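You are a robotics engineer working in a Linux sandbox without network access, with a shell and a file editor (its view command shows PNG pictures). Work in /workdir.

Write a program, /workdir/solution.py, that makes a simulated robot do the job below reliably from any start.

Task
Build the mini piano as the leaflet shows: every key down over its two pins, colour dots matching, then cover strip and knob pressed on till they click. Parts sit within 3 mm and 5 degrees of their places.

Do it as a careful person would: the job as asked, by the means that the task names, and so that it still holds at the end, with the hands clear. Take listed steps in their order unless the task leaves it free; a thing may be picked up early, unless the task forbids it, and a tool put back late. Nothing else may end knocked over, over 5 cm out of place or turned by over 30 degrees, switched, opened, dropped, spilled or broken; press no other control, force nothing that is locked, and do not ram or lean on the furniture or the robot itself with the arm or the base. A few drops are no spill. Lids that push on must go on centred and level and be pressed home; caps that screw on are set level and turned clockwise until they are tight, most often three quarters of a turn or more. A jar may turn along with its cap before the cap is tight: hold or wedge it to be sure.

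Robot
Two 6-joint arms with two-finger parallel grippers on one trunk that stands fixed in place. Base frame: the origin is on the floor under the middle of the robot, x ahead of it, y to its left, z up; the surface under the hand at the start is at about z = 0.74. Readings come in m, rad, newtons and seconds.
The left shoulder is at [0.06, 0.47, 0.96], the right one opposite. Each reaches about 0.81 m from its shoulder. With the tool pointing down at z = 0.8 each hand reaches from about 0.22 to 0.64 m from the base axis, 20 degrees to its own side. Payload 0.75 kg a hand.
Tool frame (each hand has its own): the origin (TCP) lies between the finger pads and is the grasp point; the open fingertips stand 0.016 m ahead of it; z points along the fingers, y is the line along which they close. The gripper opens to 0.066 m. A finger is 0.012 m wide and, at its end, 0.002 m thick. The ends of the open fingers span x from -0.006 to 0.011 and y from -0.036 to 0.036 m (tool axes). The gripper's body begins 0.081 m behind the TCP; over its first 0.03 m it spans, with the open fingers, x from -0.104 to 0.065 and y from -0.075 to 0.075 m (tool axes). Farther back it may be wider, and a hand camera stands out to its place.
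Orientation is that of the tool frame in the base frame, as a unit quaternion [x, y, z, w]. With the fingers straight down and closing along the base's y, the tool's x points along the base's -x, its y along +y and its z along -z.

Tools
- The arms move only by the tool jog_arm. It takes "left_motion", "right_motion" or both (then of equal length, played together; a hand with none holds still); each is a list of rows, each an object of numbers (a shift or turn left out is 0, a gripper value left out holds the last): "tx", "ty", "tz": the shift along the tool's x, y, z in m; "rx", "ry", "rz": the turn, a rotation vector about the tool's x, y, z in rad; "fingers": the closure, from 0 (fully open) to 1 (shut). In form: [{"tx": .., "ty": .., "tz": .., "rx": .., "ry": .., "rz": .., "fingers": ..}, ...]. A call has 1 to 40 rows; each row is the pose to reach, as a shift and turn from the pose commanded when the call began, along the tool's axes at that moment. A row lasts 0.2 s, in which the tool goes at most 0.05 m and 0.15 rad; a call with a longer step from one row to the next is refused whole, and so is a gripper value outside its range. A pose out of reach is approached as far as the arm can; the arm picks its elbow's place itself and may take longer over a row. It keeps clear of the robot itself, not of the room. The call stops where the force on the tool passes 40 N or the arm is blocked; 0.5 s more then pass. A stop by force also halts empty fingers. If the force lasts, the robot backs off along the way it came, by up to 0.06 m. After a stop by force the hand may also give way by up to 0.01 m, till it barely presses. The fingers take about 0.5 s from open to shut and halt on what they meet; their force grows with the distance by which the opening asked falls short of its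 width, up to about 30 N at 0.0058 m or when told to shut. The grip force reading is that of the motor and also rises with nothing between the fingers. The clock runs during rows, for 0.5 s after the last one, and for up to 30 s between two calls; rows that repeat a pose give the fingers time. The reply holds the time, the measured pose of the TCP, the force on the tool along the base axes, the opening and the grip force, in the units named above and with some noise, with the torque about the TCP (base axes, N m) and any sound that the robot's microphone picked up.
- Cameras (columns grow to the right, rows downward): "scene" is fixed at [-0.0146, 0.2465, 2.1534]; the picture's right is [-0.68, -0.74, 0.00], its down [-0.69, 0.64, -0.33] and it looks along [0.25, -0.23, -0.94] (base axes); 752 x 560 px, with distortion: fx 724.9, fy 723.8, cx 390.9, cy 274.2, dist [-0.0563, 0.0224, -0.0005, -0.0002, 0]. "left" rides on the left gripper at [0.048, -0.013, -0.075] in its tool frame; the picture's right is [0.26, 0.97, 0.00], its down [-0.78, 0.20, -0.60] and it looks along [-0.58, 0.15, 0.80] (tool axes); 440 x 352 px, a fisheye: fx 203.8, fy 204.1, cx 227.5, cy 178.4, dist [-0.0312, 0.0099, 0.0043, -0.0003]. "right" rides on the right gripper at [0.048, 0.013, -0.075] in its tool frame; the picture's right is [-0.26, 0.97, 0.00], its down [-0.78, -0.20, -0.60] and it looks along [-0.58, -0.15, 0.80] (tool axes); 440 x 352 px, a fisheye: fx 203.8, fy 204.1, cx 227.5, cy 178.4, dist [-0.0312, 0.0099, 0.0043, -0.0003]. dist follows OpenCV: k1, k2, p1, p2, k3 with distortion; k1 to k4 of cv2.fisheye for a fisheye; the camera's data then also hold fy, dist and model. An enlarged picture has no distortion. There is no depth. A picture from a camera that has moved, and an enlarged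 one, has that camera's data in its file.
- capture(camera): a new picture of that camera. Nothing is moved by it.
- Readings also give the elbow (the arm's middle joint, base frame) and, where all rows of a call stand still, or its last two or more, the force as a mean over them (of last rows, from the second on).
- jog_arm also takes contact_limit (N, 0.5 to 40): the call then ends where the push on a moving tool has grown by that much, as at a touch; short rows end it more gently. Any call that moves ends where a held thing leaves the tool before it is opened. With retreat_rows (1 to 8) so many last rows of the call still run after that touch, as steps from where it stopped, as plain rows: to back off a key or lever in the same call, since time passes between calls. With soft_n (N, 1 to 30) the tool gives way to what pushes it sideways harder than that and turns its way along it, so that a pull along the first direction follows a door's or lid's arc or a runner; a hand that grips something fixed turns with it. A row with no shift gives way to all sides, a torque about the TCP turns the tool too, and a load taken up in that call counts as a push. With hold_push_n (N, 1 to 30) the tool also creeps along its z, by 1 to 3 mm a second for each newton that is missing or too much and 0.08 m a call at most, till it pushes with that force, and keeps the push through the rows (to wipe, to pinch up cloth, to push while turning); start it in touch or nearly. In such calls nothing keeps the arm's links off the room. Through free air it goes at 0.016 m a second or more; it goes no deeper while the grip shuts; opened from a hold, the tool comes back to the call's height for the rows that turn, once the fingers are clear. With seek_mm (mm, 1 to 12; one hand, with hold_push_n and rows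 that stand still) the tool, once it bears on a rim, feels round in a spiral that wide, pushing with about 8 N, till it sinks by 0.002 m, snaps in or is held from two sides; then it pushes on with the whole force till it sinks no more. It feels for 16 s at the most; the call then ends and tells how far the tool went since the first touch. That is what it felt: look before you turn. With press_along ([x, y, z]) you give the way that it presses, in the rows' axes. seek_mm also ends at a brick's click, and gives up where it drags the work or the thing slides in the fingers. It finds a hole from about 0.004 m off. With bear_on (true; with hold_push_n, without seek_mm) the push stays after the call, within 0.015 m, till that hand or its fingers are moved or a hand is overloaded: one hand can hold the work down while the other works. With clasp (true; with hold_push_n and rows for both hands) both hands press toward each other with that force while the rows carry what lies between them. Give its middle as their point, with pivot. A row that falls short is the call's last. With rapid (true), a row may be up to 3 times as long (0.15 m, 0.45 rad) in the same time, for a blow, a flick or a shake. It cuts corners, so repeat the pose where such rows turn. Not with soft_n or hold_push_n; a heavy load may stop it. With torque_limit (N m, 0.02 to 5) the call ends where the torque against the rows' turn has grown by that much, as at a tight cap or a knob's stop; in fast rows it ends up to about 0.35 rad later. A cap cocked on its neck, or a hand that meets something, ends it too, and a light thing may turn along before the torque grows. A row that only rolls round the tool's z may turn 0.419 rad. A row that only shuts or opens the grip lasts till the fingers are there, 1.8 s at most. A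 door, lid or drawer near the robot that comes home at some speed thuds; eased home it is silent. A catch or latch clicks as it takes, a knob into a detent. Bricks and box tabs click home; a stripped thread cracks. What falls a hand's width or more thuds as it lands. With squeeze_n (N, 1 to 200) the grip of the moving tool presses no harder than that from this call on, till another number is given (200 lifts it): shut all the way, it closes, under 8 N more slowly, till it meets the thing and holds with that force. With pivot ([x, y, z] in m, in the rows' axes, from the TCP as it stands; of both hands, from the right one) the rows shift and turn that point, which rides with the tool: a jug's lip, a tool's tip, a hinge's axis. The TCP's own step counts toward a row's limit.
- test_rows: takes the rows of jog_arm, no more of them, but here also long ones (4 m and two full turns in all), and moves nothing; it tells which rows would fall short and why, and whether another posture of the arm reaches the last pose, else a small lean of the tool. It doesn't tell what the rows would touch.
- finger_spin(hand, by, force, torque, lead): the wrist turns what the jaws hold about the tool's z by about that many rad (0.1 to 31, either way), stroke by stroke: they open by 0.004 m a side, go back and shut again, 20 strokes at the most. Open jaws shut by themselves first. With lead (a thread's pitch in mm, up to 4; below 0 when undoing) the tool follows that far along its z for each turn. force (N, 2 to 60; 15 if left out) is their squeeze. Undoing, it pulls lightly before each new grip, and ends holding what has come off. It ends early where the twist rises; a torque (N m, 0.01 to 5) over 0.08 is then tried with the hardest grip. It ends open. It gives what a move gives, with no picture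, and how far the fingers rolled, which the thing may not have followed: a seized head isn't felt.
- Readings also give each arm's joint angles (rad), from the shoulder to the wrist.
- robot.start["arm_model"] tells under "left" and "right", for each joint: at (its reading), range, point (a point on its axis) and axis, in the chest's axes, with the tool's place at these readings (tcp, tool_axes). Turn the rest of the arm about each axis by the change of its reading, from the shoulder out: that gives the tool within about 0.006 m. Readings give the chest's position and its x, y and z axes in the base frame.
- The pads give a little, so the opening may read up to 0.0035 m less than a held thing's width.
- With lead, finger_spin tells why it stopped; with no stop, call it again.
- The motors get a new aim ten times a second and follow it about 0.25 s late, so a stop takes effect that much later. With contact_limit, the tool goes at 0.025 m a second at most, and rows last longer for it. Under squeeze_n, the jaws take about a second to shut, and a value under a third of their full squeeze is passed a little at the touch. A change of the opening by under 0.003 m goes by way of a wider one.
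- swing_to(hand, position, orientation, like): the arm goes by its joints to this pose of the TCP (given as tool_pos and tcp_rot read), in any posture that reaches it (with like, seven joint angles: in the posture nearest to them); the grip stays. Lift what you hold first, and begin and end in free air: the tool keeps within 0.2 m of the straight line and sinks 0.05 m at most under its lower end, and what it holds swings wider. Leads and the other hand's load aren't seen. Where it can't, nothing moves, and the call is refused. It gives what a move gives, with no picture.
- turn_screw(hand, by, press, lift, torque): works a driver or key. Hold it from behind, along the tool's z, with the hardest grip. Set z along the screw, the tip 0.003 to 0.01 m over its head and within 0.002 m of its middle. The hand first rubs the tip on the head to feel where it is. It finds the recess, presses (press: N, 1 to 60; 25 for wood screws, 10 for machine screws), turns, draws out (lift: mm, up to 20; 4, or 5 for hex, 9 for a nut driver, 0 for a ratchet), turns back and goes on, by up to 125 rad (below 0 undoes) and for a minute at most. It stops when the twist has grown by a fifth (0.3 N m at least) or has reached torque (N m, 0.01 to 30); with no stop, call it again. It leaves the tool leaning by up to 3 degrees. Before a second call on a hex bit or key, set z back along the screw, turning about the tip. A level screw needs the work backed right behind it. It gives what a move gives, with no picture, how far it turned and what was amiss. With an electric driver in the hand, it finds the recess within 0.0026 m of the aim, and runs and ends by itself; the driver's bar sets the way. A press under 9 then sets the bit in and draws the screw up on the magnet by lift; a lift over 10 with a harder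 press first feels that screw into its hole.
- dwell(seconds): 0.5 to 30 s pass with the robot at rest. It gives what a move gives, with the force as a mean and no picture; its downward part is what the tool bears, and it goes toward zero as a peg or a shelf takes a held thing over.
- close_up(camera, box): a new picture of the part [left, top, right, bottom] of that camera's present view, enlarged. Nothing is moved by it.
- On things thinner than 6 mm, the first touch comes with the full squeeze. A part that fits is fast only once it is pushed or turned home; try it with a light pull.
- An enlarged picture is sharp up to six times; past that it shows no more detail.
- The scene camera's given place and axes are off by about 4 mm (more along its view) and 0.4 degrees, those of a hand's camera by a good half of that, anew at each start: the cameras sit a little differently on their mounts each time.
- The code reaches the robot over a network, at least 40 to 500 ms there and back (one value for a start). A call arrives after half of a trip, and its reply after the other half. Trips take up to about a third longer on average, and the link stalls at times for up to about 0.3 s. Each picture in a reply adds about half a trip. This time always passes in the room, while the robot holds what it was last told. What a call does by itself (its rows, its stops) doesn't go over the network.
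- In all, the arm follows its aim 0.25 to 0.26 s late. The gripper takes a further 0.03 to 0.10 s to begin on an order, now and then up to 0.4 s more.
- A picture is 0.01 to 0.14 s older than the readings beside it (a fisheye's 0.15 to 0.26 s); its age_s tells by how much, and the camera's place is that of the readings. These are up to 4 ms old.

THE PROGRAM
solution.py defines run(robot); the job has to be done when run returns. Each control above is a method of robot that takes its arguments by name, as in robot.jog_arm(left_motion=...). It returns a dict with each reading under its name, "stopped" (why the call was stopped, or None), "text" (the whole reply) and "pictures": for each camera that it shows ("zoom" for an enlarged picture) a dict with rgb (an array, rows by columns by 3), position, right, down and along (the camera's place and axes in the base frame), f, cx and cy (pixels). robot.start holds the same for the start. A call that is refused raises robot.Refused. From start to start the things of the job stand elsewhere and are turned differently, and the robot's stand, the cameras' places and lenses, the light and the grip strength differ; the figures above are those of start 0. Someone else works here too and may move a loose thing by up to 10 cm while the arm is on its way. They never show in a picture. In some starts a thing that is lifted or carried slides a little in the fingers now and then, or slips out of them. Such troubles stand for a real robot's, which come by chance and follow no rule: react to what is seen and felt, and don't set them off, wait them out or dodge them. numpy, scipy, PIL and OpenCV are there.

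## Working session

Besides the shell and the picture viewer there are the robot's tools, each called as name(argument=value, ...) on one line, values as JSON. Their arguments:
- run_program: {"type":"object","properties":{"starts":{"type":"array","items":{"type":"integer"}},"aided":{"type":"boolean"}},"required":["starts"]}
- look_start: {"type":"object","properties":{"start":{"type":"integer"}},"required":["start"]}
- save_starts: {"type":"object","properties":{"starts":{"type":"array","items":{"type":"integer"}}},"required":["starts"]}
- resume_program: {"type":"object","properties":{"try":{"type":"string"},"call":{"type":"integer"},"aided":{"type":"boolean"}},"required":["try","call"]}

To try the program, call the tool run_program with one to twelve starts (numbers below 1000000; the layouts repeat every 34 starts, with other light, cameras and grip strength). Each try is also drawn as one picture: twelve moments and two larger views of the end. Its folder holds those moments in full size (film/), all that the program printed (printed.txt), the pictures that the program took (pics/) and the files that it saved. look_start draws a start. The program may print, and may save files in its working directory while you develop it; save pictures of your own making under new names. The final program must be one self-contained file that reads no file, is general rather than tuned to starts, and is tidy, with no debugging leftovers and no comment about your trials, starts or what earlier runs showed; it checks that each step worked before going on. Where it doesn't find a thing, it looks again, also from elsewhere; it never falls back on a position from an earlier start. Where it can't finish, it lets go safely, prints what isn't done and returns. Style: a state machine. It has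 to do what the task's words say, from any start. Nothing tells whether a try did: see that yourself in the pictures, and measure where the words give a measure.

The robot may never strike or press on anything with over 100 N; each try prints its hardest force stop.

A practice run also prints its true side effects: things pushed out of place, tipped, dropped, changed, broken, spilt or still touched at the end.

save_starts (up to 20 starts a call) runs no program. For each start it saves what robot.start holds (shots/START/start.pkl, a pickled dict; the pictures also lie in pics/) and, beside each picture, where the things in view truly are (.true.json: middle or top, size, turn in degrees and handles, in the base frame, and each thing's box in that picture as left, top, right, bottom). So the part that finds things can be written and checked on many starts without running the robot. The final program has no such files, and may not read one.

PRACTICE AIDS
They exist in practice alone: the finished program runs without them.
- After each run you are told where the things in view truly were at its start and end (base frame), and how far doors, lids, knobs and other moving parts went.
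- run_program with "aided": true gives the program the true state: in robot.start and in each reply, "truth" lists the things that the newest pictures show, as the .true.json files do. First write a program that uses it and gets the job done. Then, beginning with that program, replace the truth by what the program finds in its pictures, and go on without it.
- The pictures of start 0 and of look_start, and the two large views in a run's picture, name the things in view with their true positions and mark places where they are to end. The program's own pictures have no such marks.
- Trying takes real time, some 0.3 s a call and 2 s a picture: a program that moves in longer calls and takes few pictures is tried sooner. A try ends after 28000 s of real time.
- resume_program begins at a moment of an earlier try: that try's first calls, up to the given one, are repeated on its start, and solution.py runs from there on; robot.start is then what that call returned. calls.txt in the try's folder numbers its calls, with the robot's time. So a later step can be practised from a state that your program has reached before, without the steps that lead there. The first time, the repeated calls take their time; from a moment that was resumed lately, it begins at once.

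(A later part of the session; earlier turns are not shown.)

run_program(starts=[80,76,87,97,85,90,92,96])

```text
start 80: the program ran to its end; ended at 1394 s after 626 calls; force stops 0; side effects: none; picture: runs/023_start80/film.png
truly, at the start (base frame, m): red-dot piano key middle [0.369, 0.153, 0.748], turned -92.0 degrees; orange-dot piano key middle [0.528, -0.353, 0.748], turned -80.0 degrees; yellow-dot piano key middle [0.539, 0.252, 0.748], turned -90.0 degrees; green-dot piano key middle [0.376, 0.274, 0.748], turned -79.0 degrees; teal-dot piano key middle [0.297, -0.427, 0.748], turned 169.0 degrees; blue-dot piano key middle [0.339, 0.092, 0.748], turned -99.0 degrees; purple-dot piano key middle [0.597, 0.143, 0.748], turned 15.0 degrees; pink-dot piano key middle [0.604, -0.461, 0.748], turned -44.0 degrees; black piano key middle [0.441, 0.2, 0.753], turned -97.0 degrees; black piano key middle [0.7, 0.322, 0.753], turned -34.0 degrees; black piano key middle [0.638, -0.059, 0.753], turned -177.0 degrees; black piano key middle [0.52, -0.269, 0.753], turned -52.0 degrees; black piano key middle [0.391, -0.424, 0.753], turned -125.0 degrees; cover strip middle [0.314, -0.148, 0.749], turned -95.0 degrees; volume knob middle [0.584, -0.119, 0.749], turned 115.0 degrees; memory stick box middle [0.335, 0.365, 0.748], turned -8.0 degrees
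truly, at the end (base frame, m): red-dot piano key middle [0.464, -0.015, 0.768], turned -90.0 degrees; orange-dot piano key middle [0.463, -0.038, 0.768], turned -90.0 degrees; yellow-dot piano key middle [0.463, -0.062, 0.768], turned -90.0 degrees; green-dot piano key middle [0.464, -0.085, 0.768], turned -90.0 degrees; teal-dot piano key middle [0.463, -0.109, 0.768], turned -90.0 degrees; blue-dot piano key middle [0.464, -0.132, 0.768], turned -90.0 degrees; purple-dot piano key middle [0.463, -0.155, 0.768], turned -90.0 degrees; pink-dot piano key middle [0.464, -0.179, 0.768], turned -90.0 degrees; black piano key middle [0.484, -0.052, 0.773], turned -90.0 degrees; black piano key middle [0.484, -0.024, 0.773], turned -91.0 degrees; black piano key middle [0.484, -0.093, 0.773], turned -91.0 degrees; black piano key middle [0.485, -0.12, 0.773], turned -90.0 degrees; black piano key middle [0.485, -0.147, 0.773], turned -90.0 degrees; cover strip middle [0.523, -0.097, 0.787], turned 90.0 degrees; volume knob middle [0.43, 0.022, 0.795], turned -151.0 degrees; brown mailer right front ear middle [0.322, 0.56, 0.741], turned to -0.0 degrees (shut 90.0, open 0.0)
truly, parts that move: brown mailer right front ear turns from 90 (shut) to 0 (open) degrees: -0 at the start, -0 to -0 on the way, -0 at the end
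Trouble in press: the knob does not click
The piano is built.
t 1394 cpu 158 calls 626 mem 322

start 76: the program ran to its end; ended at 1431 s after 713 calls; force stops 0; side effects: none; picture: runs/023_start76/film.png
truly, at the start (base frame, m): red-dot piano key middle [0.347, 0.065, 0.748], turned -90.0 degrees; orange-dot piano key middle [0.578, -0.393, 0.748], turned 62.0 degrees; yellow-dot piano key middle [0.466, 0.209, 0.748], turned -176.0 degrees; green-dot piano key middle [0.352, 0.169, 0.748], turned -75.0 degrees; teal-dot piano key middle [0.424, -0.458, 0.748], turned -60.0 degrees; blue-dot piano key middle [0.411, -0.003, 0.748], turned -90.0 degrees; purple-dot piano key middle [0.556, 0.069, 0.748], turned -89.0 degrees; pink-dot piano key middle [0.374, -0.344, 0.748], turned -88.0 degrees; black piano key middle [0.382, 0.104, 0.753], turned -91.0 degrees; black piano key middle [0.582, -0.017, 0.753], turned -101.0 degrees; black piano key middle [0.566, 0.179, 0.753], turned -53.0 degrees; black piano key middle [0.622, -0.533, 0.753], turned -163.0 degrees; black piano key middle [0.612, -0.131, 0.753], turned 27.0 degrees; cover strip middle [0.308, -0.146, 0.749], turned 97.0 degrees; volume knob middle [0.348, -0.553, 0.749], turned 140.0 degrees; memory stick box middle [0.335, 0.265, 0.748], turned -8.0 degrees
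truly, at the end (base frame, m): red-dot piano key middle [0.463, -0.115, 0.768], turned -90.0 degrees; orange-dot piano key middle [0.463, -0.138, 0.768], turned -90.0 degrees; yellow-dot piano key middle [0.463, -0.162, 0.768], turned -90.0 degrees; green-dot piano key middle [0.464, -0.185, 0.768], turned -89.0 degrees; teal-dot piano key middle [0.464, -0.209, 0.768], turned -90.0 degrees; blue-dot piano key middle [0.464, -0.233, 0.768], turned -89.0 degrees; purple-dot piano key middle [0.464, -0.256, 0.768], turned -90.0 degrees; pink-dot piano key middle [0.464, -0.279, 0.768], turned -90.0 degrees; black piano key middle [0.484, -0.153, 0.773], turned -90.0 degrees; black piano key middle [0.484, -0.194, 0.773], turned -90.0 degrees; black piano key middle [0.484, -0.124, 0.773], turned -90.0 degrees; black piano key middle [0.485, -0.247, 0.773], turned -90.0 degrees; black piano key middle [0.484, -0.221, 0.773], turned -89.0 degrees; cover strip middle [0.523, -0.197, 0.787], turned 90.0 degrees; volume knob middle [0.429, -0.079, 0.795], turned 117.0 degrees; brown mailer right front ear middle [0.322, 0.46, 0.741], turned to -0.0 degrees (shut 90.0, open 0.0)
truly, parts that move: brown mailer right front ear turns from 90 (shut) to 0 (open) degrees: -0 at the start, -0 to -0 on the way, -0 at the end
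Trouble in lower: the black key does not go over its pins
The piano is built.
t 1431 cpu 197 calls 713 mem 350

start 87: the program ran to its end; ended at 1360 s after 717 calls; force stops 0; side effects: none; picture: runs/023_start87/film.png
truly, at the start (base frame, m): red-dot piano key middle [0.349, 0.16, 0.748], turned -92.0 degrees; orange-dot piano key middle [0.612, -0.461, 0.748], turned 145.0 degrees; yellow-dot piano key middle [0.652, 0.263, 0.748], turned 173.0 degrees; green-dot piano key middle [0.372, 0.222, 0.748], turned -106.0 degrees; teal-dot piano key middle [0.563, -0.308, 0.748], turned 31.0 degrees; blue-dot piano key middle [0.372, 0.088, 0.748], turned -78.0 degrees; purple-dot piano key middle [0.608, 0.028, 0.748], turned 177.0 degrees; pink-dot piano key middle [0.43, -0.349, 0.748], turned -72.0 degrees; black piano key middle [0.524, 0.333, 0.753], turned -45.0 degrees; black piano key middle [0.612, -0.127, 0.753], turned -94.0 degrees; black piano key middle [0.614, 0.142, 0.753], turned 72.0 degrees; black piano key middle [0.387, -0.26, 0.753], turned -74.0 degrees; black piano key middle [0.648, -0.23, 0.753], turned -178.0 degrees; cover strip middle [0.313, -0.079, 0.749], turned -88.0 degrees; volume knob middle [0.344, -0.469, 0.749], turned 154.0 degrees; piano frame middle [0.463, -0.082, 0.768], turned -90.0 degrees
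truly, at the end (base frame, m): red-dot piano key middle [0.463, -0.014, 0.768], turned -90.0 degrees; orange-dot piano key middle [0.464, -0.038, 0.768], turned -90.0 degrees; yellow-dot piano key middle [0.464, -0.061, 0.768], turned -90.0 degrees; green-dot piano key middle [0.464, -0.085, 0.768], turned -90.0 degrees; teal-dot piano key middle [0.464, -0.108, 0.768], turned -90.0 degrees; blue-dot piano key middle [0.463, -0.132, 0.768], turned -90.0 degrees; purple-dot piano key middle [0.463, -0.155, 0.768], turned -90.0 degrees; pink-dot piano key middle [0.463, -0.178, 0.768], turned -90.0 degrees; black piano key middle [0.484, -0.024, 0.773], turned -90.0 degrees; black piano key middle [0.484, -0.093, 0.773], turned -90.0 degrees; black piano key middle [0.484, -0.052, 0.773], turned -90.0 degrees; black piano key middle [0.484, -0.12, 0.773], turned -90.0 degrees; black piano key middle [0.484, -0.147, 0.773], turned -90.0 degrees; cover strip middle [0.523, -0.097, 0.787], turned 90.0 degrees; volume knob middle [0.43, 0.022, 0.795], turned -27.0 degrees; brown mailer right front ear middle [0.322, 0.56, 0.741], turned to -0.0 degrees (shut 90.0, open 0.0)
truly, parts that move: brown mailer right front ear turns from 90 (shut) to 0 (open) degrees: -0 at the start, -0 to -0 on the way, -0 at the end
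Trouble in grasp: the yellow key is not under the hand
Trouble in line_up: the right arm was stopped: stopped in row 11 (right hand): the held thing left the tool; t
Trouble in grasp: the left arm was stopped: stopped in row 10 (left hand): the held thing left the tool; the c
The piano is built.
t 1360 cpu 240 calls 717 mem 359

start 97: the program ran to its end; ended at 1337 s after 615 calls; force stops 0; side effects: none; picture: runs/023_start97/film.png
truly, at the start (base frame, m): red-dot piano key middle [0.535, 0.105, 0.748], turned -73.0 degrees; orange-dot piano key middle [0.549, -0.385, 0.748], turned -80.0 degrees; yellow-dot piano key middle [0.627, 0.304, 0.748], turned -23.0 degrees; green-dot piano key middle [0.339, 0.25, 0.748], turned -84.0 degrees; teal-dot piano key middle [0.389, -0.385, 0.748], turned -98.0 degrees; blue-dot piano key middle [0.336, 0.091, 0.748], turned -85.0 degrees; purple-dot piano key middle [0.572, 0.179, 0.748], turned -77.0 degrees; pink-dot piano key middle [0.399, -0.304, 0.748], turned -93.0 degrees; black piano key middle [0.366, 0.162, 0.753], turned -62.0 degrees; black piano key middle [0.487, 0.301, 0.753], turned -47.0 degrees; black piano key middle [0.315, 0.303, 0.753], turned 85.0 degrees; black piano key middle [0.33, -0.259, 0.753], turned -91.0 degrees; black piano key middle [0.324, -0.444, 0.753], turned 88.0 degrees; cover strip middle [0.302, -0.079, 0.749], turned -87.0 degrees; volume knob middle [0.604, -0.167, 0.749], turned 94.0 degrees; piano frame middle [0.463, -0.082, 0.768], turned -90.0 degrees
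truly, at the end (base frame, m): red-dot piano key middle [0.461, -0.015, 0.768], turned -90.0 degrees; orange-dot piano key middle [0.462, -0.039, 0.768], turned -89.0 degrees; yellow-dot piano key middle [0.462, -0.062, 0.768], turned -90.0 degrees; green-dot piano key middle [0.462, -0.086, 0.768], turned -89.0 degrees; teal-dot piano key middle [0.462, -0.109, 0.768], turned -90.0 degrees; blue-dot piano key middle [0.462, -0.132, 0.768], turned -90.0 degrees; purple-dot piano key middle [0.462, -0.156, 0.768], turned -90.0 degrees; pink-dot piano key middle [0.463, -0.179, 0.768], turned -89.0 degrees; black piano key middle [0.482, -0.094, 0.773], turned -90.0 degrees; black piano key middle [0.482, -0.024, 0.773], turned -90.0 degrees; black piano key middle [0.482, -0.052, 0.773], turned -90.0 degrees; black piano key middle [0.483, -0.12, 0.773], turned -90.0 degrees; black piano key middle [0.483, -0.147, 0.773], turned -90.0 degrees; cover strip middle [0.522, -0.097, 0.787], turned 90.0 degrees; volume knob middle [0.428, 0.021, 0.795], turned 51.0 degrees; brown mailer right front ear middle [0.322, 0.56, 0.741], turned to -0.0 degrees (shut 90.0, open 0.0)
truly, parts that move: brown mailer right front ear turns from 90 (shut) to 0 (open) degrees: -0 at the start, -0 to -0 on the way, -0 at the end; brown mailer right inner wall turns from 90 (shut) to 0 (open) degrees: 0 at the start, 0 to 0 on the way, 0 at the end
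Trouble in press: the knob does not click
The piano is built.
t 1337 cpu 159 calls 615 mem 331

start 85: the program ran to its end; ended at 1500 s after 768 calls; force stops 0; side effects: none; picture: runs/023_start85/film.png
truly, at the start (base frame, m): red-dot piano key middle [0.342, 0.163, 0.748], turned -83.0 degrees; orange-dot piano key middle [0.609, -0.284, 0.748], turned -82.0 degrees; yellow-dot piano key middle [0.674, 0.232, 0.748], turned 171.0 degrees; green-dot piano key middle [0.345, 0.254, 0.748], turned -103.0 degrees; teal-dot piano key middle [0.369, -0.405, 0.748], turned 81.0 degrees; blue-dot piano key middle [0.437, 0.082, 0.748], turned -95.0 degrees; purple-dot piano key middle [0.517, 0.318, 0.748], turned -25.0 degrees; pink-dot piano key middle [0.356, -0.34, 0.748], turned -90.0 degrees; black piano key middle [0.361, 0.312, 0.753], turned 88.0 degrees; black piano key middle [0.611, 0.078, 0.753], turned -33.0 degrees; black piano key middle [0.533, 0.184, 0.753], turned -32.0 degrees; black piano key middle [0.464, -0.297, 0.753], turned 89.0 degrees; black piano key middle [0.571, -0.353, 0.753], turned 67.0 degrees; cover strip middle [0.317, -0.052, 0.749], turned 91.0 degrees; volume knob middle [0.589, -0.441, 0.749], turned -99.0 degrees; piano frame middle [0.463, -0.082, 0.768], turned -90.0 degrees
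truly, at the end (base frame, m): red-dot piano key middle [0.464, -0.014, 0.768], turned -90.0 degrees; orange-dot piano key middle [0.464, -0.038, 0.768], turned -90.0 degrees; yellow-dot piano key middle [0.464, -0.061, 0.768], turned -90.0 degrees; green-dot piano key middle [0.464, -0.085, 0.768], turned -90.0 degrees; teal-dot piano key middle [0.464, -0.108, 0.768], turned -90.0 degrees; blue-dot piano key middle [0.464, -0.132, 0.768], turned -90.0 degrees; purple-dot piano key middle [0.464, -0.156, 0.768], turned -90.0 degrees; pink-dot piano key middle [0.464, -0.179, 0.768], turned -90.0 degrees; black piano key middle [0.485, -0.024, 0.773], turned -90.0 degrees; black piano key middle [0.485, -0.093, 0.773], turned -90.0 degrees; black piano key middle [0.484, -0.052, 0.773], turned -91.0 degrees; black piano key middle [0.484, -0.12, 0.773], turned -90.0 degrees; black piano key middle [0.485, -0.147, 0.773], turned -90.0 degrees; cover strip middle [0.523, -0.097, 0.787], turned 90.0 degrees; volume knob middle [0.43, 0.022, 0.795], turned -54.0 degrees; brown mailer right front ear middle [0.322, 0.56, 0.741], turned to -0.0 degrees (shut 90.0, open 0.0)
truly, parts that move: brown mailer right front ear turns from 90 (shut) to 0 (open) degrees: -0 at the start, -0 to -0 on the way, -0 at the end
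Trouble in lower: the orange key does not go over its pins
Trouble in lower: the purple key does not go over its pins
The piano is built.
t 1500 cpu 218 calls 768 mem 292

start 90: the program ran to its end; ended at 1596 s after 642 calls; force stops 0; side effects: none; picture: runs/023_start90/film.png
truly, at the start (base frame, m): red-dot piano key middle [0.273, 0.261, 0.748], turned 67.0 degrees; orange-dot piano key middle [0.447, -0.305, 0.748], turned -104.0 degrees; yellow-dot piano key middle [0.52, 0.291, 0.748], turned 8.0 degrees; green-dot piano key middle [0.239, 0.154, 0.748], turned -102.0 degrees; teal-dot piano key middle [0.287, -0.376, 0.748], turned -92.0 degrees; blue-dot piano key middle [0.266, 0.076, 0.748], turned -91.0 degrees; purple-dot piano key middle [0.406, 0.171, 0.748], turned -96.0 degrees; pink-dot piano key middle [0.246, -0.29, 0.748], turned -59.0 degrees; black piano key middle [0.508, 0.013, 0.753], turned -126.0 degrees; black piano key middle [0.444, 0.113, 0.753], turned -87.0 degrees; black piano key middle [0.415, 0.276, 0.753], turned -26.0 degrees; black piano key middle [0.48, -0.241, 0.753], turned -84.0 degrees; cover strip middle [0.217, -0.082, 0.749], turned -82.0 degrees; volume knob middle [0.535, -0.139, 0.749], turned 171.0 degrees; piano frame middle [0.363, -0.082, 0.768], turned -90.0 degrees; plectrum tin middle [0.46, 0.435, 0.748], turned -102.0 degrees
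truly, at the end (base frame, m): red-dot piano key middle [0.363, -0.015, 0.768], turned -90.0 degrees; orange-dot piano key middle [0.363, -0.038, 0.768], turned -90.0 degrees; yellow-dot piano key middle [0.364, -0.062, 0.768], turned -90.0 degrees; green-dot piano key middle [0.363, -0.085, 0.768], turned -90.0 degrees; teal-dot piano key middle [0.363, -0.109, 0.768], turned -90.0 degrees; blue-dot piano key middle [0.364, -0.132, 0.768], turned -90.0 degrees; purple-dot piano key middle [0.364, -0.155, 0.768], turned -90.0 degrees; pink-dot piano key middle [0.363, -0.179, 0.768], turned -90.0 degrees; black piano key middle [0.385, -0.093, 0.773], turned -90.0 degrees; black piano key middle [0.384, -0.052, 0.773], turned -90.0 degrees; black piano key middle [0.384, -0.024, 0.773], turned -91.0 degrees; black piano key middle [0.384, -0.147, 0.773], turned -91.0 degrees; black piano key middle [0.384, -0.12, 0.773], turned -90.0 degrees; cover strip middle [0.217, -0.082, 0.749], turned -82.0 degrees; volume knob middle [0.535, -0.139, 0.749], turned 171.0 degrees; brown mailer right wall top middle [0.315, 0.503, 0.741], turned to 0.0 degrees (shut 90.0, open 0.0)
truly, parts that move: brown mailer right inner wall turns from 90 (shut) to 0 (open) degrees: 0 at the start, 0 to 0 on the way, 0 at the end; brown mailer right wall top turns from 90 (shut) to 0 (open) degrees: 0 at the start, 0 to 0 on the way, 0 at the end
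Trouble in grasp: the right arm was stopped: out of reach
Trouble in grasp: the right arm was stopped: out of reach
Trouble in grasp: the right arm was stopped: out of reach
Trouble in grasp: the right arm was stopped: out of reach
Trouble in grasp: the right arm was stopped: out of reach
Trouble in drag: the right arm was stopped: out of reach
Trouble in drag: the right arm was stopped: out of reach
Trouble in drag: the right arm was stopped: out of reach
Trouble in drag: the right arm was stopped: out of reach
Trouble in drag: the right arm was stopped: out of reach
Trouble in drag: the right arm was stopped: out of reach
Trouble in drag: the right arm was stopped: out of reach
Not fitted: cover strip, knob.
t 1595 cpu 189 calls 642 mem 325

start 92: the program ran to its end; ended at 961 s after 402 calls; force stops 0; side effects: none; picture: runs/023_start92/film.png
truly, at the start (base frame, m): red-dot piano key middle [0.294, 0.101, 0.748], turned -93.0 degrees; orange-dot piano key middle [0.444, -0.344, 0.748], turned -109.0 degrees; yellow-dot piano key middle [0.446, 0.206, 0.748], turned -87.0 degrees; green-dot piano key middle [0.26, 0.252, 0.748], turned -93.0 degrees; teal-dot piano key middle [0.222, -0.5, 0.748], turned 32.0 degrees; blue-dot piano key middle [0.344, 0.031, 0.748], turned -88.0 degrees; purple-dot piano key middle [0.498, 0.077, 0.748], turned -115.0 degrees; pink-dot piano key middle [0.253, -0.343, 0.748], turned -82.0 degrees; black piano key middle [0.319, 0.168, 0.753], turned -52.0 degrees; black piano key middle [0.474, 0.272, 0.753], turned 54.0 degrees; black piano key middle [0.479, 0.149, 0.753], turned -86.0 degrees; black piano key middle [0.328, -0.546, 0.753], turned -131.0 degrees; black piano key middle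 [0.509, -0.148, 0.753], turned -75.0 degrees; cover strip middle [0.201, -0.147, 0.749], turned -89.0 degrees; volume knob middle [0.444, -0.439, 0.749], turned 165.0 degrees; piano frame middle [0.363, -0.132, 0.768], turned -90.0 degrees
truly, at the end (base frame, m): red-dot piano key middle [0.294, 0.101, 0.748], turned -93.0 degrees; orange-dot piano key middle [0.444, -0.344, 0.748], turned -109.0 degrees; yellow-dot piano key middle [0.445, 0.208, 0.748], turned -84.0 degrees; green-dot piano key middle [0.26, 0.252, 0.748], turned -93.0 degrees; teal-dot piano key middle [0.222, -0.5, 0.748], turned 32.0 degrees; blue-dot piano key middle [0.344, 0.031, 0.748], turned -88.0 degrees; purple-dot piano key middle [0.498, 0.077, 0.748], turned -115.0 degrees; pink-dot piano key middle [0.253, -0.343, 0.748], turned -82.0 degrees; black piano key middle [0.256, -0.084, 0.753], turned -179.0 degrees; black piano key middle [0.384, -0.074, 0.773], turned -90.0 degrees; black piano key middle [0.383, -0.143, 0.773], turned -90.0 degrees; black piano key middle [0.383, -0.197, 0.773], turned -90.0 degrees; black piano key middle [0.384, -0.17, 0.773], turned -91.0 degrees; cover strip middle [0.201, -0.147, 0.749], turned -89.0 degrees; volume knob middle [0.444, -0.439, 0.749], turned 165.0 degrees; brown mailer right outer wall middle [0.315, 0.494, 0.741], turned to -0.0 degrees (shut 90.0, open 0.0)
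truly, parts that move: brown mailer right outer wall turns from 90 (shut) to 0 (open) degrees: -0 at the start, -0 to -0 on the way, -0 at the end; brown mailer right wall top turns from 90 (shut) to 0 (open) degrees: 0 at the start, 0 to 0 on the way, 0 at the end
Not fitted: black key, red key, orange key, yellow key, green key, teal key, blue key, purple key, pink key, c
t 961 cpu 287 calls 402 mem 325

start 96: the program ran to its end; ended at 1446 s after 717 calls; force stops 0; side effects: none; picture: runs/023_start96/film.png
truly, at the start (base frame, m): red-dot piano key middle [0.518, 0.296, 0.748], turned 86.0 degrees; orange-dot piano key middle [0.59, -0.404, 0.748], turned -104.0 degrees; yellow-dot piano key middle [0.564, 0.218, 0.748], turned -65.0 degrees; green-dot piano key middle [0.291, 0.215, 0.748], turned -79.0 degrees; teal-dot piano key middle [0.415, -0.528, 0.748], turned 120.0 degrees; blue-dot piano key middle [0.294, 0.05, 0.748], turned 99.0 degrees; purple-dot piano key middle [0.521, 0.088, 0.748], turned -87.0 degrees; pink-dot piano key middle [0.422, -0.354, 0.748], turned -140.0 degrees; black piano key middle [0.379, 0.151, 0.753], turned -68.0 degrees; black piano key middle [0.433, 0.03, 0.753], turned -102.0 degrees; black piano key middle [0.546, 0.134, 0.753], turned -87.0 degrees; black piano key middle [0.561, -0.198, 0.753], turned -38.0 degrees; black piano key middle [0.545, -0.309, 0.753], turned -102.0 degrees; cover strip middle [0.27, -0.121, 0.749], turned -80.0 degrees; volume knob middle [0.257, -0.271, 0.749], turned 73.0 degrees; piano frame middle [0.413, -0.132, 0.768], turned -90.0 degrees
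truly, at the end (base frame, m): red-dot piano key middle [0.414, -0.065, 0.768], turned -91.0 degrees; orange-dot piano key middle [0.414, -0.088, 0.768], turned -90.0 degrees; yellow-dot piano key middle [0.414, -0.112, 0.768], turned -90.0 degrees; green-dot piano key middle [0.414, -0.135, 0.768], turned -90.0 degrees; teal-dot piano key middle [0.484, -0.342, 0.748], turned 63.0 degrees; blue-dot piano key middle [0.414, -0.182, 0.768], turned -90.0 degrees; purple-dot piano key middle [0.414, -0.206, 0.768], turned -90.0 degrees; pink-dot piano key middle [0.414, -0.229, 0.768], turned -90.0 degrees; black piano key middle [0.435, -0.074, 0.773], turned -91.0 degrees; black piano key middle [0.434, -0.143, 0.773], turned -90.0 degrees; black piano key middle [0.435, -0.102, 0.773], turned -90.0 degrees; black piano key middle [0.434, -0.17, 0.773], turned -90.0 degrees; black piano key middle [0.435, -0.197, 0.773], turned -90.0 degrees; cover strip middle [0.27, -0.121, 0.749], turned -80.0 degrees; volume knob middle [0.257, -0.271, 0.749], turned 73.0 degrees; brown mailer right front ear middle [0.272, 0.51, 0.741], turned to -0.0 degrees (shut 90.0, open 0.0)
truly, parts that move: brown mailer right front ear turns from 90 (shut) to 0 (open) degrees: -0 at the start, -0 to -0 on the way, -0 at the end
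Trouble in lower: the orange key does not go over its pins
Trouble in grasp: the right arm was stopped: stopped in row 10 (right hand): the held thing left the tool; the
Trouble in line_up: the right arm was stopped: stopped in row 18 (right hand): the held thing left the tool; t
Not fitted: teal key, cover strip, knob.
t 1446 cpu 286 calls 717 mem 361
```

```bash
cd /workdir && cp -r src src_run023; cat tmp/tr.sh tmp/seg.sh; grep -n -E '##|!!|-> approach' runs/023_start92/trace.txt | cut -c1-190 | tail -50
```

```text
#!/bin/bash
# summary of a run's trace: states and prints only
for d in /workdir/runs/$1*; do echo "== $d"; grep -E '##|!!|CRASH' $d/trace.txt | sed -E 's/ ## / /; s/ arm,//; s/ key:/:/' | cut -c1-${2:-90} | tr '\n' ';'; echo; done
#!/bin/bash
# seg.sh RUN from to : compact trace segment
awk -v a=$2 -v b=$3 '{i=substr($1,2,length($1)-2)+0} i>=a&&i<=b' /workdir/runs/$1/trace.txt | tr -s ' ' | sed -E 's/\[ /[/g; s/ \]/]/g; s/^\[([0-9]+)\] [0-9]+s/\1/; s/\. / /g; s/\.\]/]/g' | grep -Ev "${4:-zzzz}" | cut -c1-120
44:[55] 120s ## black key: left arm, seat
45:[55] 120s -> approach cost 2.5 grip [-45.    0.   11.2] z [ 4.1 -0.  -9.1] x 1.0 src [447.7 286. ] goal [419.1 -78.6]
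54:[67] 144s ## The black key has slid in the fingers.
89:[85] 168s ## black key: right arm, seat
90:[85] 168s -> approach cost 0.1 grip [-45.    0.    9.6] z [ 1.2 -0.  -9.9] x 1.0 src [ 542.  -145.2] goal [ 418.5 -175. ]
122:[112] 219s ## black key: right arm, seat
123:[112] 219s -> approach cost 0.1 grip [-45.    0.    9.6] z [-1.2 -0.  -9.9] x 1.0 src [ 353.3 -576. ] goal [ 418.3 -201.8]
150:[131] 252s ## The black key has slid in the fingers.
179:[145] 274s ## The black key has slid in the fingers.
202:[157] 297s ## black key: left arm, relay
203:[157] 297s -> approach cost 3.8 grip [-30.    0.   17.6] z [-1.2  0.  -9.9] x -1.0 src [347.9 184.2] goal [256.  -50.5]
206:[160] 310s ## black key: left arm, relay
207:[160] 310s -> approach cost 3.8 grip [-30.    0.   17.6] z [-1.2  0.  -9.9] x -1.0 src [349.3 198.4] goal [256.  -50.5]
220:[178] 340s ## black key: right arm, relay
221:[178] 340s -> approach cost 3.2 grip [-30.    0.   17.6] z [-1.2  0.  -9.9] x -1.0 src [256.2 -49.5] goal [256.  -50.5]
229:[181] 354s ## black key: right arm, relay
230:[181] 354s -> approach cost 3.3 grip [-30.    0.   17.6] z [ 1.2 -0.  -9.9] x 1.0 src [257.4 -62.5] goal [ 256.  -120.5]
242:[199] 395s ## black key: right arm, seat
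243:[199] 395s -> approach cost 0.1 grip [-45.    0.    9.6] z [-1.2 -0.  -9.9] x 1.0 src [ 255.1 -120.9] goal [ 418.9 -106.8]
292:[228] 472s ## black key: left arm, relay
293:[228] 472s -> approach cost 7.7 grip [-74.    0.   10.6] z [ 5.2  1.2 -8.4] x -1.0 src [514.5 145.2] goal [490.  -84.5]
300:[237] 490s ## The black key has slid in the fingers.
307:[245] 506s ## black key: right arm, seat
308:[245] 506s -> approach cost 0.4 grip [-45.    0.   10.5] z [-2.8 -0.  -9.6] x 1.0 src [494.3 -84.5] goal [ 418.6 -148.1]
336:[270] 555s ## The black key has slid in the fingers.
361:[284] 578s ## black key: left arm, relay
362:[284] 578s -> approach cost 4.5 grip [-30.    0.   17.6] z [-1.2  0.  -9.9] x -1.0 src [521.6 161.7] goal [239.   58.5]
434:[325] 710s ## black key: right arm, seat
435:[325] 710s -> approach cost 0.1 grip [-45.    0.    9.6] z [-1.2 -0.  -9.9] x 1.0 src [ 255.6 -122.1] goal [ 418.9 -106.8]
506:[365] 837s ## black key: right arm, seat
507:[365] 837s -> approach cost 0.1 grip [-45.    0.    9.6] z [-1.2 -0.  -9.9] x 1.0 src [ 255.6 -122.1] goal [ 418.9 -106.8]
573:[401] 961s ## Not fitted: black key, red key, orange key, yellow key, green key, teal key, blue key, purple key, pink key, cover strip, knob.
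```

```bash
cd /workdir && grep -n -E '##|!!|-> approach' runs/023_start96/trace.txt | cut -c1-190 | tail -32
```

```text
375:[329] 608s ## orange key: right arm, seat
376:[329] 608s -> approach cost 0.1 grip [-94.    0.    9.6] z [ 1.2  0.  -9.9] x -1.0 src [ 344.1 -389.8] goal [471.8 -75.4]
401:[351] 645s ## The orange key has slid in the fingers.
409:[355] 651s ## yellow key: left arm, relay
410:[355] 651s -> approach cost 4.0 grip [-62.    0.    4.6] z [ 1.2 -0.  -9.9] x 1.0 src [619.6 250.1] goal [352.6 183.7]
415:[358] 664s ## yellow key: left arm, relay
416:[358] 664s -> approach cost 3.9 grip [-62.    0.    4.6] z [-1.2 -0.  -9.9] x 1.0 src [551.8 257.1] goal [352.6 183.7]
428:[375] 694s ## yellow key: right arm, seat
429:[375] 694s -> approach cost 0.4 grip [-94.    4.7  10.5] z [ 2.8  0.  -9.6] x -1.0 src [355.5 180.7] goal [ 472.  -103.6]
457:[400] 741s ## The yellow key has slid in the fingers.
465:[404] 748s ## teal key: right arm, seat
466:[404] 748s -> approach cost 0.1 grip [-94.   -1.7   9.6] z [-1.2 -0.  -9.9] x 1.0 src [ 372.8 -544.3] goal [ 472.3 -144.3]
472:[412] 764s !! ['stopped in row 10 (right hand): the held thing left the tool; the commanded pose is now the measured one']
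473:[412] 764s ## Trouble in grasp: the right arm was stopped: stopped in row 10 (right hand): the held thing left the tool; the commanded pose is now the measured one
478:[420] 775s ## teal key: right arm, seat
479:[420] 775s -> approach cost 0.1 grip [-94.   -1.7   9.6] z [ 1.2  0.  -9.9] x -1.0 src [ 397.7 -532.6] goal [ 472.3 -144.3]
487:[431] 801s !! ['heard: thud', 'stopped in row 18 (right hand): the held thing left the tool; the commanded pose is now the measured one']
488:[431] 801s ## Trouble in line_up: the right arm was stopped: stopped in row 18 (right hand): the held thing left the tool; the commanded pose is now the measured one
504:[469] 901s ## blue key: right arm, seat
505:[469] 901s -> approach cost 0.3 grip [-94.    1.7   9.6] z [-1.2  0.  -9.9] x -1.0 src [241.3  54. ] goal [ 472.4 -171.1]
536:[496] 954s ## pink key: right arm, seat
537:[496] 954s -> approach cost 0.1 grip [-94.   -0.    9.6] z [-1.2 -0.  -9.9] x 1.0 src [ 462.5 -383.7] goal [ 472.8 -216.4]
562:[517] 989s ## green key: left arm, relay
563:[517] 989s -> approach cost 3.4 grip [-62.    0.    4.6] z [-1.2  0.  -9.9] x -1.0 src [345.9 242.1] goal [283.5 184.7]
575:[535] 1025s ## green key: right arm, seat
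576:[535] 1025s -> approach cost 0.1 grip [-94.   -5.    9.6] z [ 1.2  0.  -9.9] x -1.0 src [284.3 181.2] goal [ 472.1 -117.4]
605:[562] 1072s ## The green key has slid in the fingers.
613:[566] 1077s ## purple key: left arm, relay
614:[566] 1077s -> approach cost 3.6 grip [-62.    0.    5.5] z [ 2.8  0.  -9.6] x -1.0 src [580.8  99.1] goal [432.6  99.2]
628:[588] 1118s ## purple key: right arm, seat
629:[588] 1118s -> approach cost 0.1 grip [-94.    5.    9.6] z [ 1.2 -0.  -9.9] x 1.0 src [432.1  97.9] goal [ 472.6 -198. ]
704:[716] 1446s ## Not fitted: teal key, cover strip, knob.
```

```bash
cd /workdir && bash tmp/seg.sh 023_start92 157 200 'rival' | head -50; bash tmp/seg.sh 023_start92 284 330 'rival' | head -90
```

```text
157 frame 0.81/557 [-0.3 -0.1 0.2 -4.7 -1.2 -0.8]
157 -> choose
157 ## black key: left arm, relay
157 -> approach cost 3.8 grip [-30 0 17.6] z [-1.2 0 -9.9] x -1.0 src [347.9 184.2] goal [256 -50.5]
160 sight 0.80/155 [9.8 10.3 -0.3 -0.2 0 6] tip [-8 -11.1 61.4]
160 -> choose
160 ## black key: left arm, relay
160 -> approach cost 3.8 grip [-30 0 17.6] z [-1.2 0 -9.9] x -1.0 src [349.3 198.4] goal [256 -50.5]
162 sight 0.81/149 [-0.5 0.7 -0.4 0 -0.1 -5.4] tip [1 -3.5 62.1]
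162 cal 0.81 [-0.5 0.7 -0.4 0 -0.1 -5.4] -> [-0.4 0.5 -0.3 0.1 -0 -5.4]
162 -> grasp
164 sight 0.79/151 [-0.3 -0.4 -0 -0.4 -0 2.2] tip [0 -2.5 23.5]
166 sight 0.81/150 [0.5 -0.4 0.9 -0.6 -0.8 -4] tip [0.7 -1.3 -0.7]
169 load 0.84/111 [-0.4 0.2 0.3 -0.4 0.1 -3.7] at [-28.9 -0.4 16.6] w 11.9
169 -> set_down
172 load 0.59/111 [0.2 -0.1 0.1 -0.5 -0.1 -0.4] at [-29.1 -0.3 16.5] w 11.9
177 -> check_spot
178 sight 0.92/204 [1.3 -0.3 -3.1 0.7 0 -0.8] tip [3.3 1.3 57.4]
178 -> choose
178 ## black key: right arm, relay
178 -> approach cost 3.2 grip [-30 0 17.6] z [-1.2 0 -9.9] x -1.0 src [256.2 -49.5] goal [256 -50.5]
181 sight 0.44/149 [0.2 -17.5 1.2 0.1 -0 -32.4] tip [-3.1 16.1 58.1]
181 meas 520 0.43 [382.5 153.4]
181 meas 520 0.77 [257.4 -62.5]
181 meas 520 0.45 [247.6 239.5]
181 meas 520 0.47 [328.6 82.7]
181 unfound []
181 -> choose
181 ## black key: right arm, relay
181 -> approach cost 3.3 grip [-30 0 17.6] z [1.2 -0 -9.9] x 1.0 src [257.4 -62.5] goal [256 -120.5]
183 sight 0.86/164 [-1.7 0.5 -0.5 0.1 -0 11.9] tip [1.3 0.9 59.9]
183 cal 0.86 [-1.7 0.5 -0.5 0.1 -0 11.9] -> [-1.6 0.5 -0.5 0 0 11.8]
183 -> grasp
185 sight 0.83/172 [0.4 -0.6 0.1 -1 -0 1.6] tip [-0.8 0.2 22]
187 sight 0.87/153 [-0.5 0.1 -0.2 -0.5 -0.2 -0.6] tip [-0.3 0.4 0.2]
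190 load 0.83/109 [-0.1 0.2 -0.4 0.5 -0.3 2.3] at [-30.2 -0.1 18.2] w 10.9
190 -> set_down
193 load 0.74/110 [-0.1 0.1 0 0.1 0.3 -0.7] at [-30 -0.2 18.2] w 10.9
198 -> check_spot
199 sight 0.66/164 [-0.6 -0.4 -0.5 0 -0.1 -5.7] tip [0.6 -0.2 58.9]
199 -> choose
199 ## black key: right arm, seat
199 -> approach cost 0.1 grip [-45 0 9.6] z [-1.2 -0 -9.9] x 1.0 src [255.1 -120.9] goal [418.9 -106.8]
284 frame 0.76/631 [0.3 0.6 -0.1 3.4 -4.1 1]
284 -> choose
284 ## black key: left arm, relay
284 -> approach cost 4.5 grip [-30 0 17.6] z [-1.2 0 -9.9] x -1.0 src [521.6 161.7] goal [239 58.5]
287 sight 0.16/152 [0 22.4 1.2 -0.1 -0 2.9] tip [0.7 -22.2 59.5]
287 meas 520 0.22 [482.8 363]
287 meas 520 0.39 [413.9 36.2]
287 meas 520 0.13 [482.3 96.8]
287 meas 520 0.27 [460.1 351.4]
287 unfound ['black key']
287 -> survey
290 meas 520 0.23 [436.7 -259.9]
291 meas 520 0.27 [296.4 -270.2]
292 meas 520 0.16 [623.8 -454.6]
293 meas 520 0.37 [460.2 186.4]
293 unfound ['black key']
296 meas 520 0.29 [493.6 -688.2]
297 meas 520 0.20 [420.8 -688.2]
298 meas 520 0.15 [624.8 -454.7]
299 meas 520 0.19 [400 -690.3]
299 unfound ['black key']
301 meas 520 0.35 [357.3 -683.3]
301 meas 520 0.60 [428.6 -354.8]
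301 meas 520 0.35 [189.8 -394.2]
301 unfound ['black key']
303 meas 520 0.56 [317.8 -353.5]
303 meas 520 0.32 [424.9 -683.2]
303 meas 520 0.38 [587.1 -685.1]
303 meas 520 0.31 [492.5 -685.1]
303 unfound ['black key']
305 meas 520 0.47 [538.3 32.1]
305 meas 520 0.32 [442.3 -257.1]
305 meas 520 0.22 [174.6 -205.9]
305 meas 520 0.21 [175.3 -196.5]
305 unfound ['black key']
307 meas 520 0.54 [386.2 -267.6]
307 meas 520 0.32 [443.5 -263.9]
307 meas 520 0.38 [269.2 -247.2]
307 meas 520 0.43 [725.4 -677.5]
307 unfound ['black key']
309 meas 520 0.53 [479.5 189.6]
309 meas 520 0.53 [442.2 77.4]
309 meas 520 0.23 [174.9 -16.5]
309 meas 520 0.20 [175.7 -15.7]
309 unfound ['black key']
311 meas 520 0.37 [445.2 -267.7]
311 meas 520 0.57 [437.3 -194.8]
311 meas 520 0.61 [791.8 -542.5]
311 meas 520 0.61 [438.4 -58]
311 unfound ['black key']
314 meas 520 0.55 [235.4 -146.2]
314 meas 520 0.28 [287.1 -87.1]
314 unfound ['black key']
316 meas 520 0.25 [472.4 350.9]
316 meas 520 0.50 [446.6 -213.8]
316 meas 520 0.21 [466.5 350]
316 meas 520 0.52 [446.7 -73]
316 unfound ['black key']
318 meas 520 0.38 [258.3 -11.5]
318 meas 520 0.39 [694.8 411]
318 meas 520 0.15 [203.5 456.8]
318 meas 520 0.27 [453.4 373.8]
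318 unfound ['black key']
320 meas 520 0.30 [452.5 11]
320 meas 520 0.45 [485 358.8]
320 meas 520 0.38 [705.9 401.7]
320 meas 520 0.24 [480.9 357.2]
320 unfound ['black key']
320 -> choose
320 -> survey
323 meas 520 0.26 [369.2 -275.8]
324 meas 520 0.26 [298.9 -269.1]
325 meas 520 0.82 [255.6 -122.1]
325 unfound []
325 -> choose
325 ## black key: right arm, seat
325 -> approach cost 0.1 grip [-45 0 9.6] z [-1.2 -0 -9.9] x 1.0 src [255.6 -122.1] goal [418.9 -106.8]
327 sight 0.53/146 [-3.5 16 2.8 -0.2 0.1 8.1] tip [4.9 -16.7 57.8]
327 meas 520 0.54 [271.9 -126.5]
327 meas 520 0.34 [360.1 150.8]
327 meas 520 0.47 [215.6 228.3]
327 meas 520 0.43 [240.5 77.5]
327 unfound ['black key']
327 -> survey
330 meas 520 0.24 [436.6 -260]
```

View /workdir/runs/023_start92/film.png

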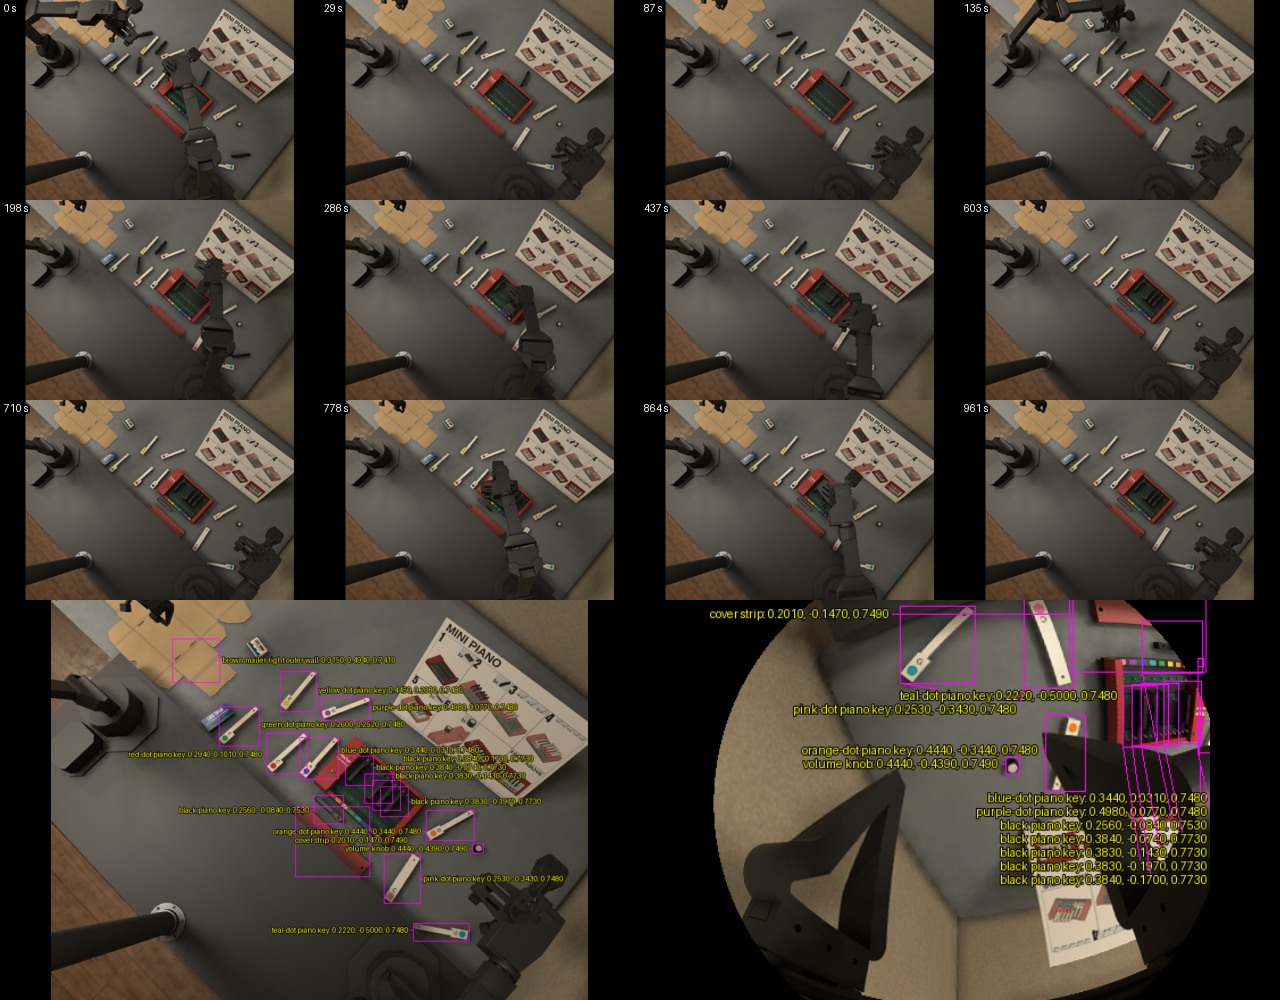

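```bash
cd /workdir && bash tmp/seg.sh 023_start92 199 246 'rival' | head -70; bash tmp/seg.sh 023_start92 0 30 'rival|cal' | head -60; cat tmp/show.py
```

```text
199 sight 0.66/164 [-0.6 -0.4 -0.5 0 -0.1 -5.7] tip [0.6 -0.2 58.9]
199 -> choose
199 ## black key: right arm, seat
199 -> approach cost 0.1 grip [-45 0 9.6] z [-1.2 -0 -9.9] x 1.0 src [255.1 -120.9] goal [418.9 -106.8]
201 sight 0.54/146 [-2.8 17.5 1.8 -0.1 0 20.3] tip [2.5 -16.2 57.8]
201 meas 520 0.53 [272.6 -122.3]
201 meas 520 0.42 [447.7 162.7]
201 meas 520 0.38 [312.5 205.6]
201 meas 520 0.39 [248.5 78.1]
201 unfound ['black key']
201 -> survey
204 meas 520 0.41 [514.6 144.6]
205 meas 520 0.25 [436.7 -259.8]
206 meas 520 0.23 [296.4 -270.6]
207 meas 520 0.34 [407.3 181.2]
207 unfound ['black key']
210 meas 520 0.41 [514.6 144.4]
211 meas 520 0.32 [488.8 -688]
212 meas 520 0.16 [624.7 -454.7]
213 meas 520 0.21 [490.9 -691.9]
213 unfound ['black key']
215 meas 520 0.36 [351.4 -676.5]
215 meas 520 0.61 [428.7 -354.1]
215 meas 520 0.24 [635.5 -475.9]
215 unfound ['black key']
217 meas 520 0.58 [315.6 -354.6]
217 meas 520 0.40 [614.9 -452.5]
217 meas 520 0.35 [413.2 -688.8]
217 meas 520 0.36 [576.7 -686.7]
217 unfound ['black key']
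219 meas 520 0.38 [436.4 -257.4]
219 meas 520 0.63 [513.7 141]
219 meas 520 0.60 [294.5 -261.4]
219 meas 520 0.22 [173.9 -194.6]
219 unfound ['black key']
221 meas 520 0.52 [397.4 -256.2]
221 meas 520 0.33 [443.2 -264.8]
221 meas 520 0.42 [269.2 -247.4]
221 meas 520 0.43 [720.9 -678.1]
221 unfound ['black key']
223 meas 520 0.52 [441.4 76.7]
223 meas 520 0.25 [173.7 -17.4]
223 meas 520 0.19 [176.5 -11.8]
223 unfound ['black key']
225 meas 520 0.41 [444.8 -264.7]
225 meas 520 0.54 [438.8 -127]
225 meas 520 0.61 [439 -57.6]
225 meas 520 0.59 [791.7 -542.3]
225 unfound ['black key']
228 meas 520 0.80 [521.6 161.7]
228 unfound []
228 -> choose
228 ## black key: left arm, relay
228 -> approach cost 7.7 grip [-74 0 10.6] z [5.2 1.2 -8.4] x -1.0 src [514.5 145.2] goal [490 -84.5]
230 sight 0.84/153 [1.5 6.5 -1.3 0 0.4 -21.1] tip [-1 -9.4 60.5]
230 cal 0.84 [1.5 6.5 -1.3 0 0.4 -21.1] -> [1.9 6 -1.1 -0.2 -0.2 -21.2]
230 -> grasp
232 sight 0.89/82 [-0.1 0.5 0.4 -0.4 0.1 -0.7] tip [0.8 -2 29.2]
234 sight 0.88/66 [0.3 0.5 1.1 -0.5 0.4 1.4] tip [-0.4 -0.9 -1.1]
237 ## The black key has slid in the fingers.
237 load 0.84/38 [-0.7 13.6 11.4 -9.5 -113.1 176.2] at [-74.7 -0.5 6.5] w 11.7
237 -> set_down
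239 load 0.77/39 [-0.1 -0 -0 0 -0.1 0.1] at [-74.6 -0.5 6.5] w 11.7
244 -> check_spot
245 sight 0.80/166 [-0.1 3.7 -3.3 -0.2 0.9 55.7] tip [-1.9 -0.5 63.5]
245 -> choose
245 ## black key: right arm, seat
245 -> approach cost 0.4 grip [-45 0 10.5] z [-2.8 -0 -9.6] x 1.0 src [494.3 -84.5] goal [418.6 -148.1]
5 meas 734 1.00 [418.6 -151.5]
6 meas 188 0.97 [305.5 -338.8]
7 meas 190 0.79 [399.7 26.3]
8 meas 188 0.83 [318.3 248.9]
9 meas 188 0.78 [546.4 43.1]
10 meas 190 1.00 [494 -367.2]
11 meas 186 0.77 [503.1 199]
12 meas 186 0.82 [351 97.7]
13 meas 190 0.78 [187.8 -456.4]
14 meas 224 0.79 [200.1 -150]
15 meas 48 1.00 [441 -443.4]
16 meas 520 0.84 [514.5 145.2]
17 meas 520 0.87 [347.9 184.2]
18 meas 520 0.96 [447.7 286]
19 meas 520 0.74 [542 -145.2]
20 meas 520 0.27 [369 -273.4]
21 meas 520 0.24 [300.7 -271.9]
22 meas 520 0.17 [624 -454.6]
23 meas 520 0.33 [471.6 184.6]
24 meas 520 0.22 [448.3 356.8]
25 meas 520 0.19 [331.8 -282.5]
26 meas 520 0.25 [187.6 19.4]
27 meas 520 0.35 [536.7 47.5]
27 unfound ['black key']
30 meas 520 0.42 [514.5 144.6]
import sys; sys.path.insert(0,'/workdir/dev')
from dbg import *
d,st,log=load_run(sys.argv[1]);F=load(d+'/fits.pkl');cols=int(sys.argv[2]);scale=float(sys.argv[3]);ims=[]
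for a in sys.argv[4:]:
    i=int(a.strip('r'));v=picture(log[i]);fs=[]
    for k,uv,m,T,sh in F:
        if k==i and 'r' not in a: fs.append(type('f',(),dict(uv=uv,matched=m)))
    im=draw(v,fs[-3:],scale*440/v.size[0]);im=cv2.copyMakeBorder(im,0,max(0,round(352*scale)-im.shape[0]),0,0,0)[:round(352*scale),:round(440*scale)];cv2.putText(im,a,(4,18),0,.6,(255,255,0),2);ims.append(im)
save('/workdir/tmp/a.png',tile(ims,cols))
```

```bash
cd /workdir && python3 tmp/show.py 023_start92 3 1.0 199 201 201r 181 327 327r
```

```text
(no output)
```

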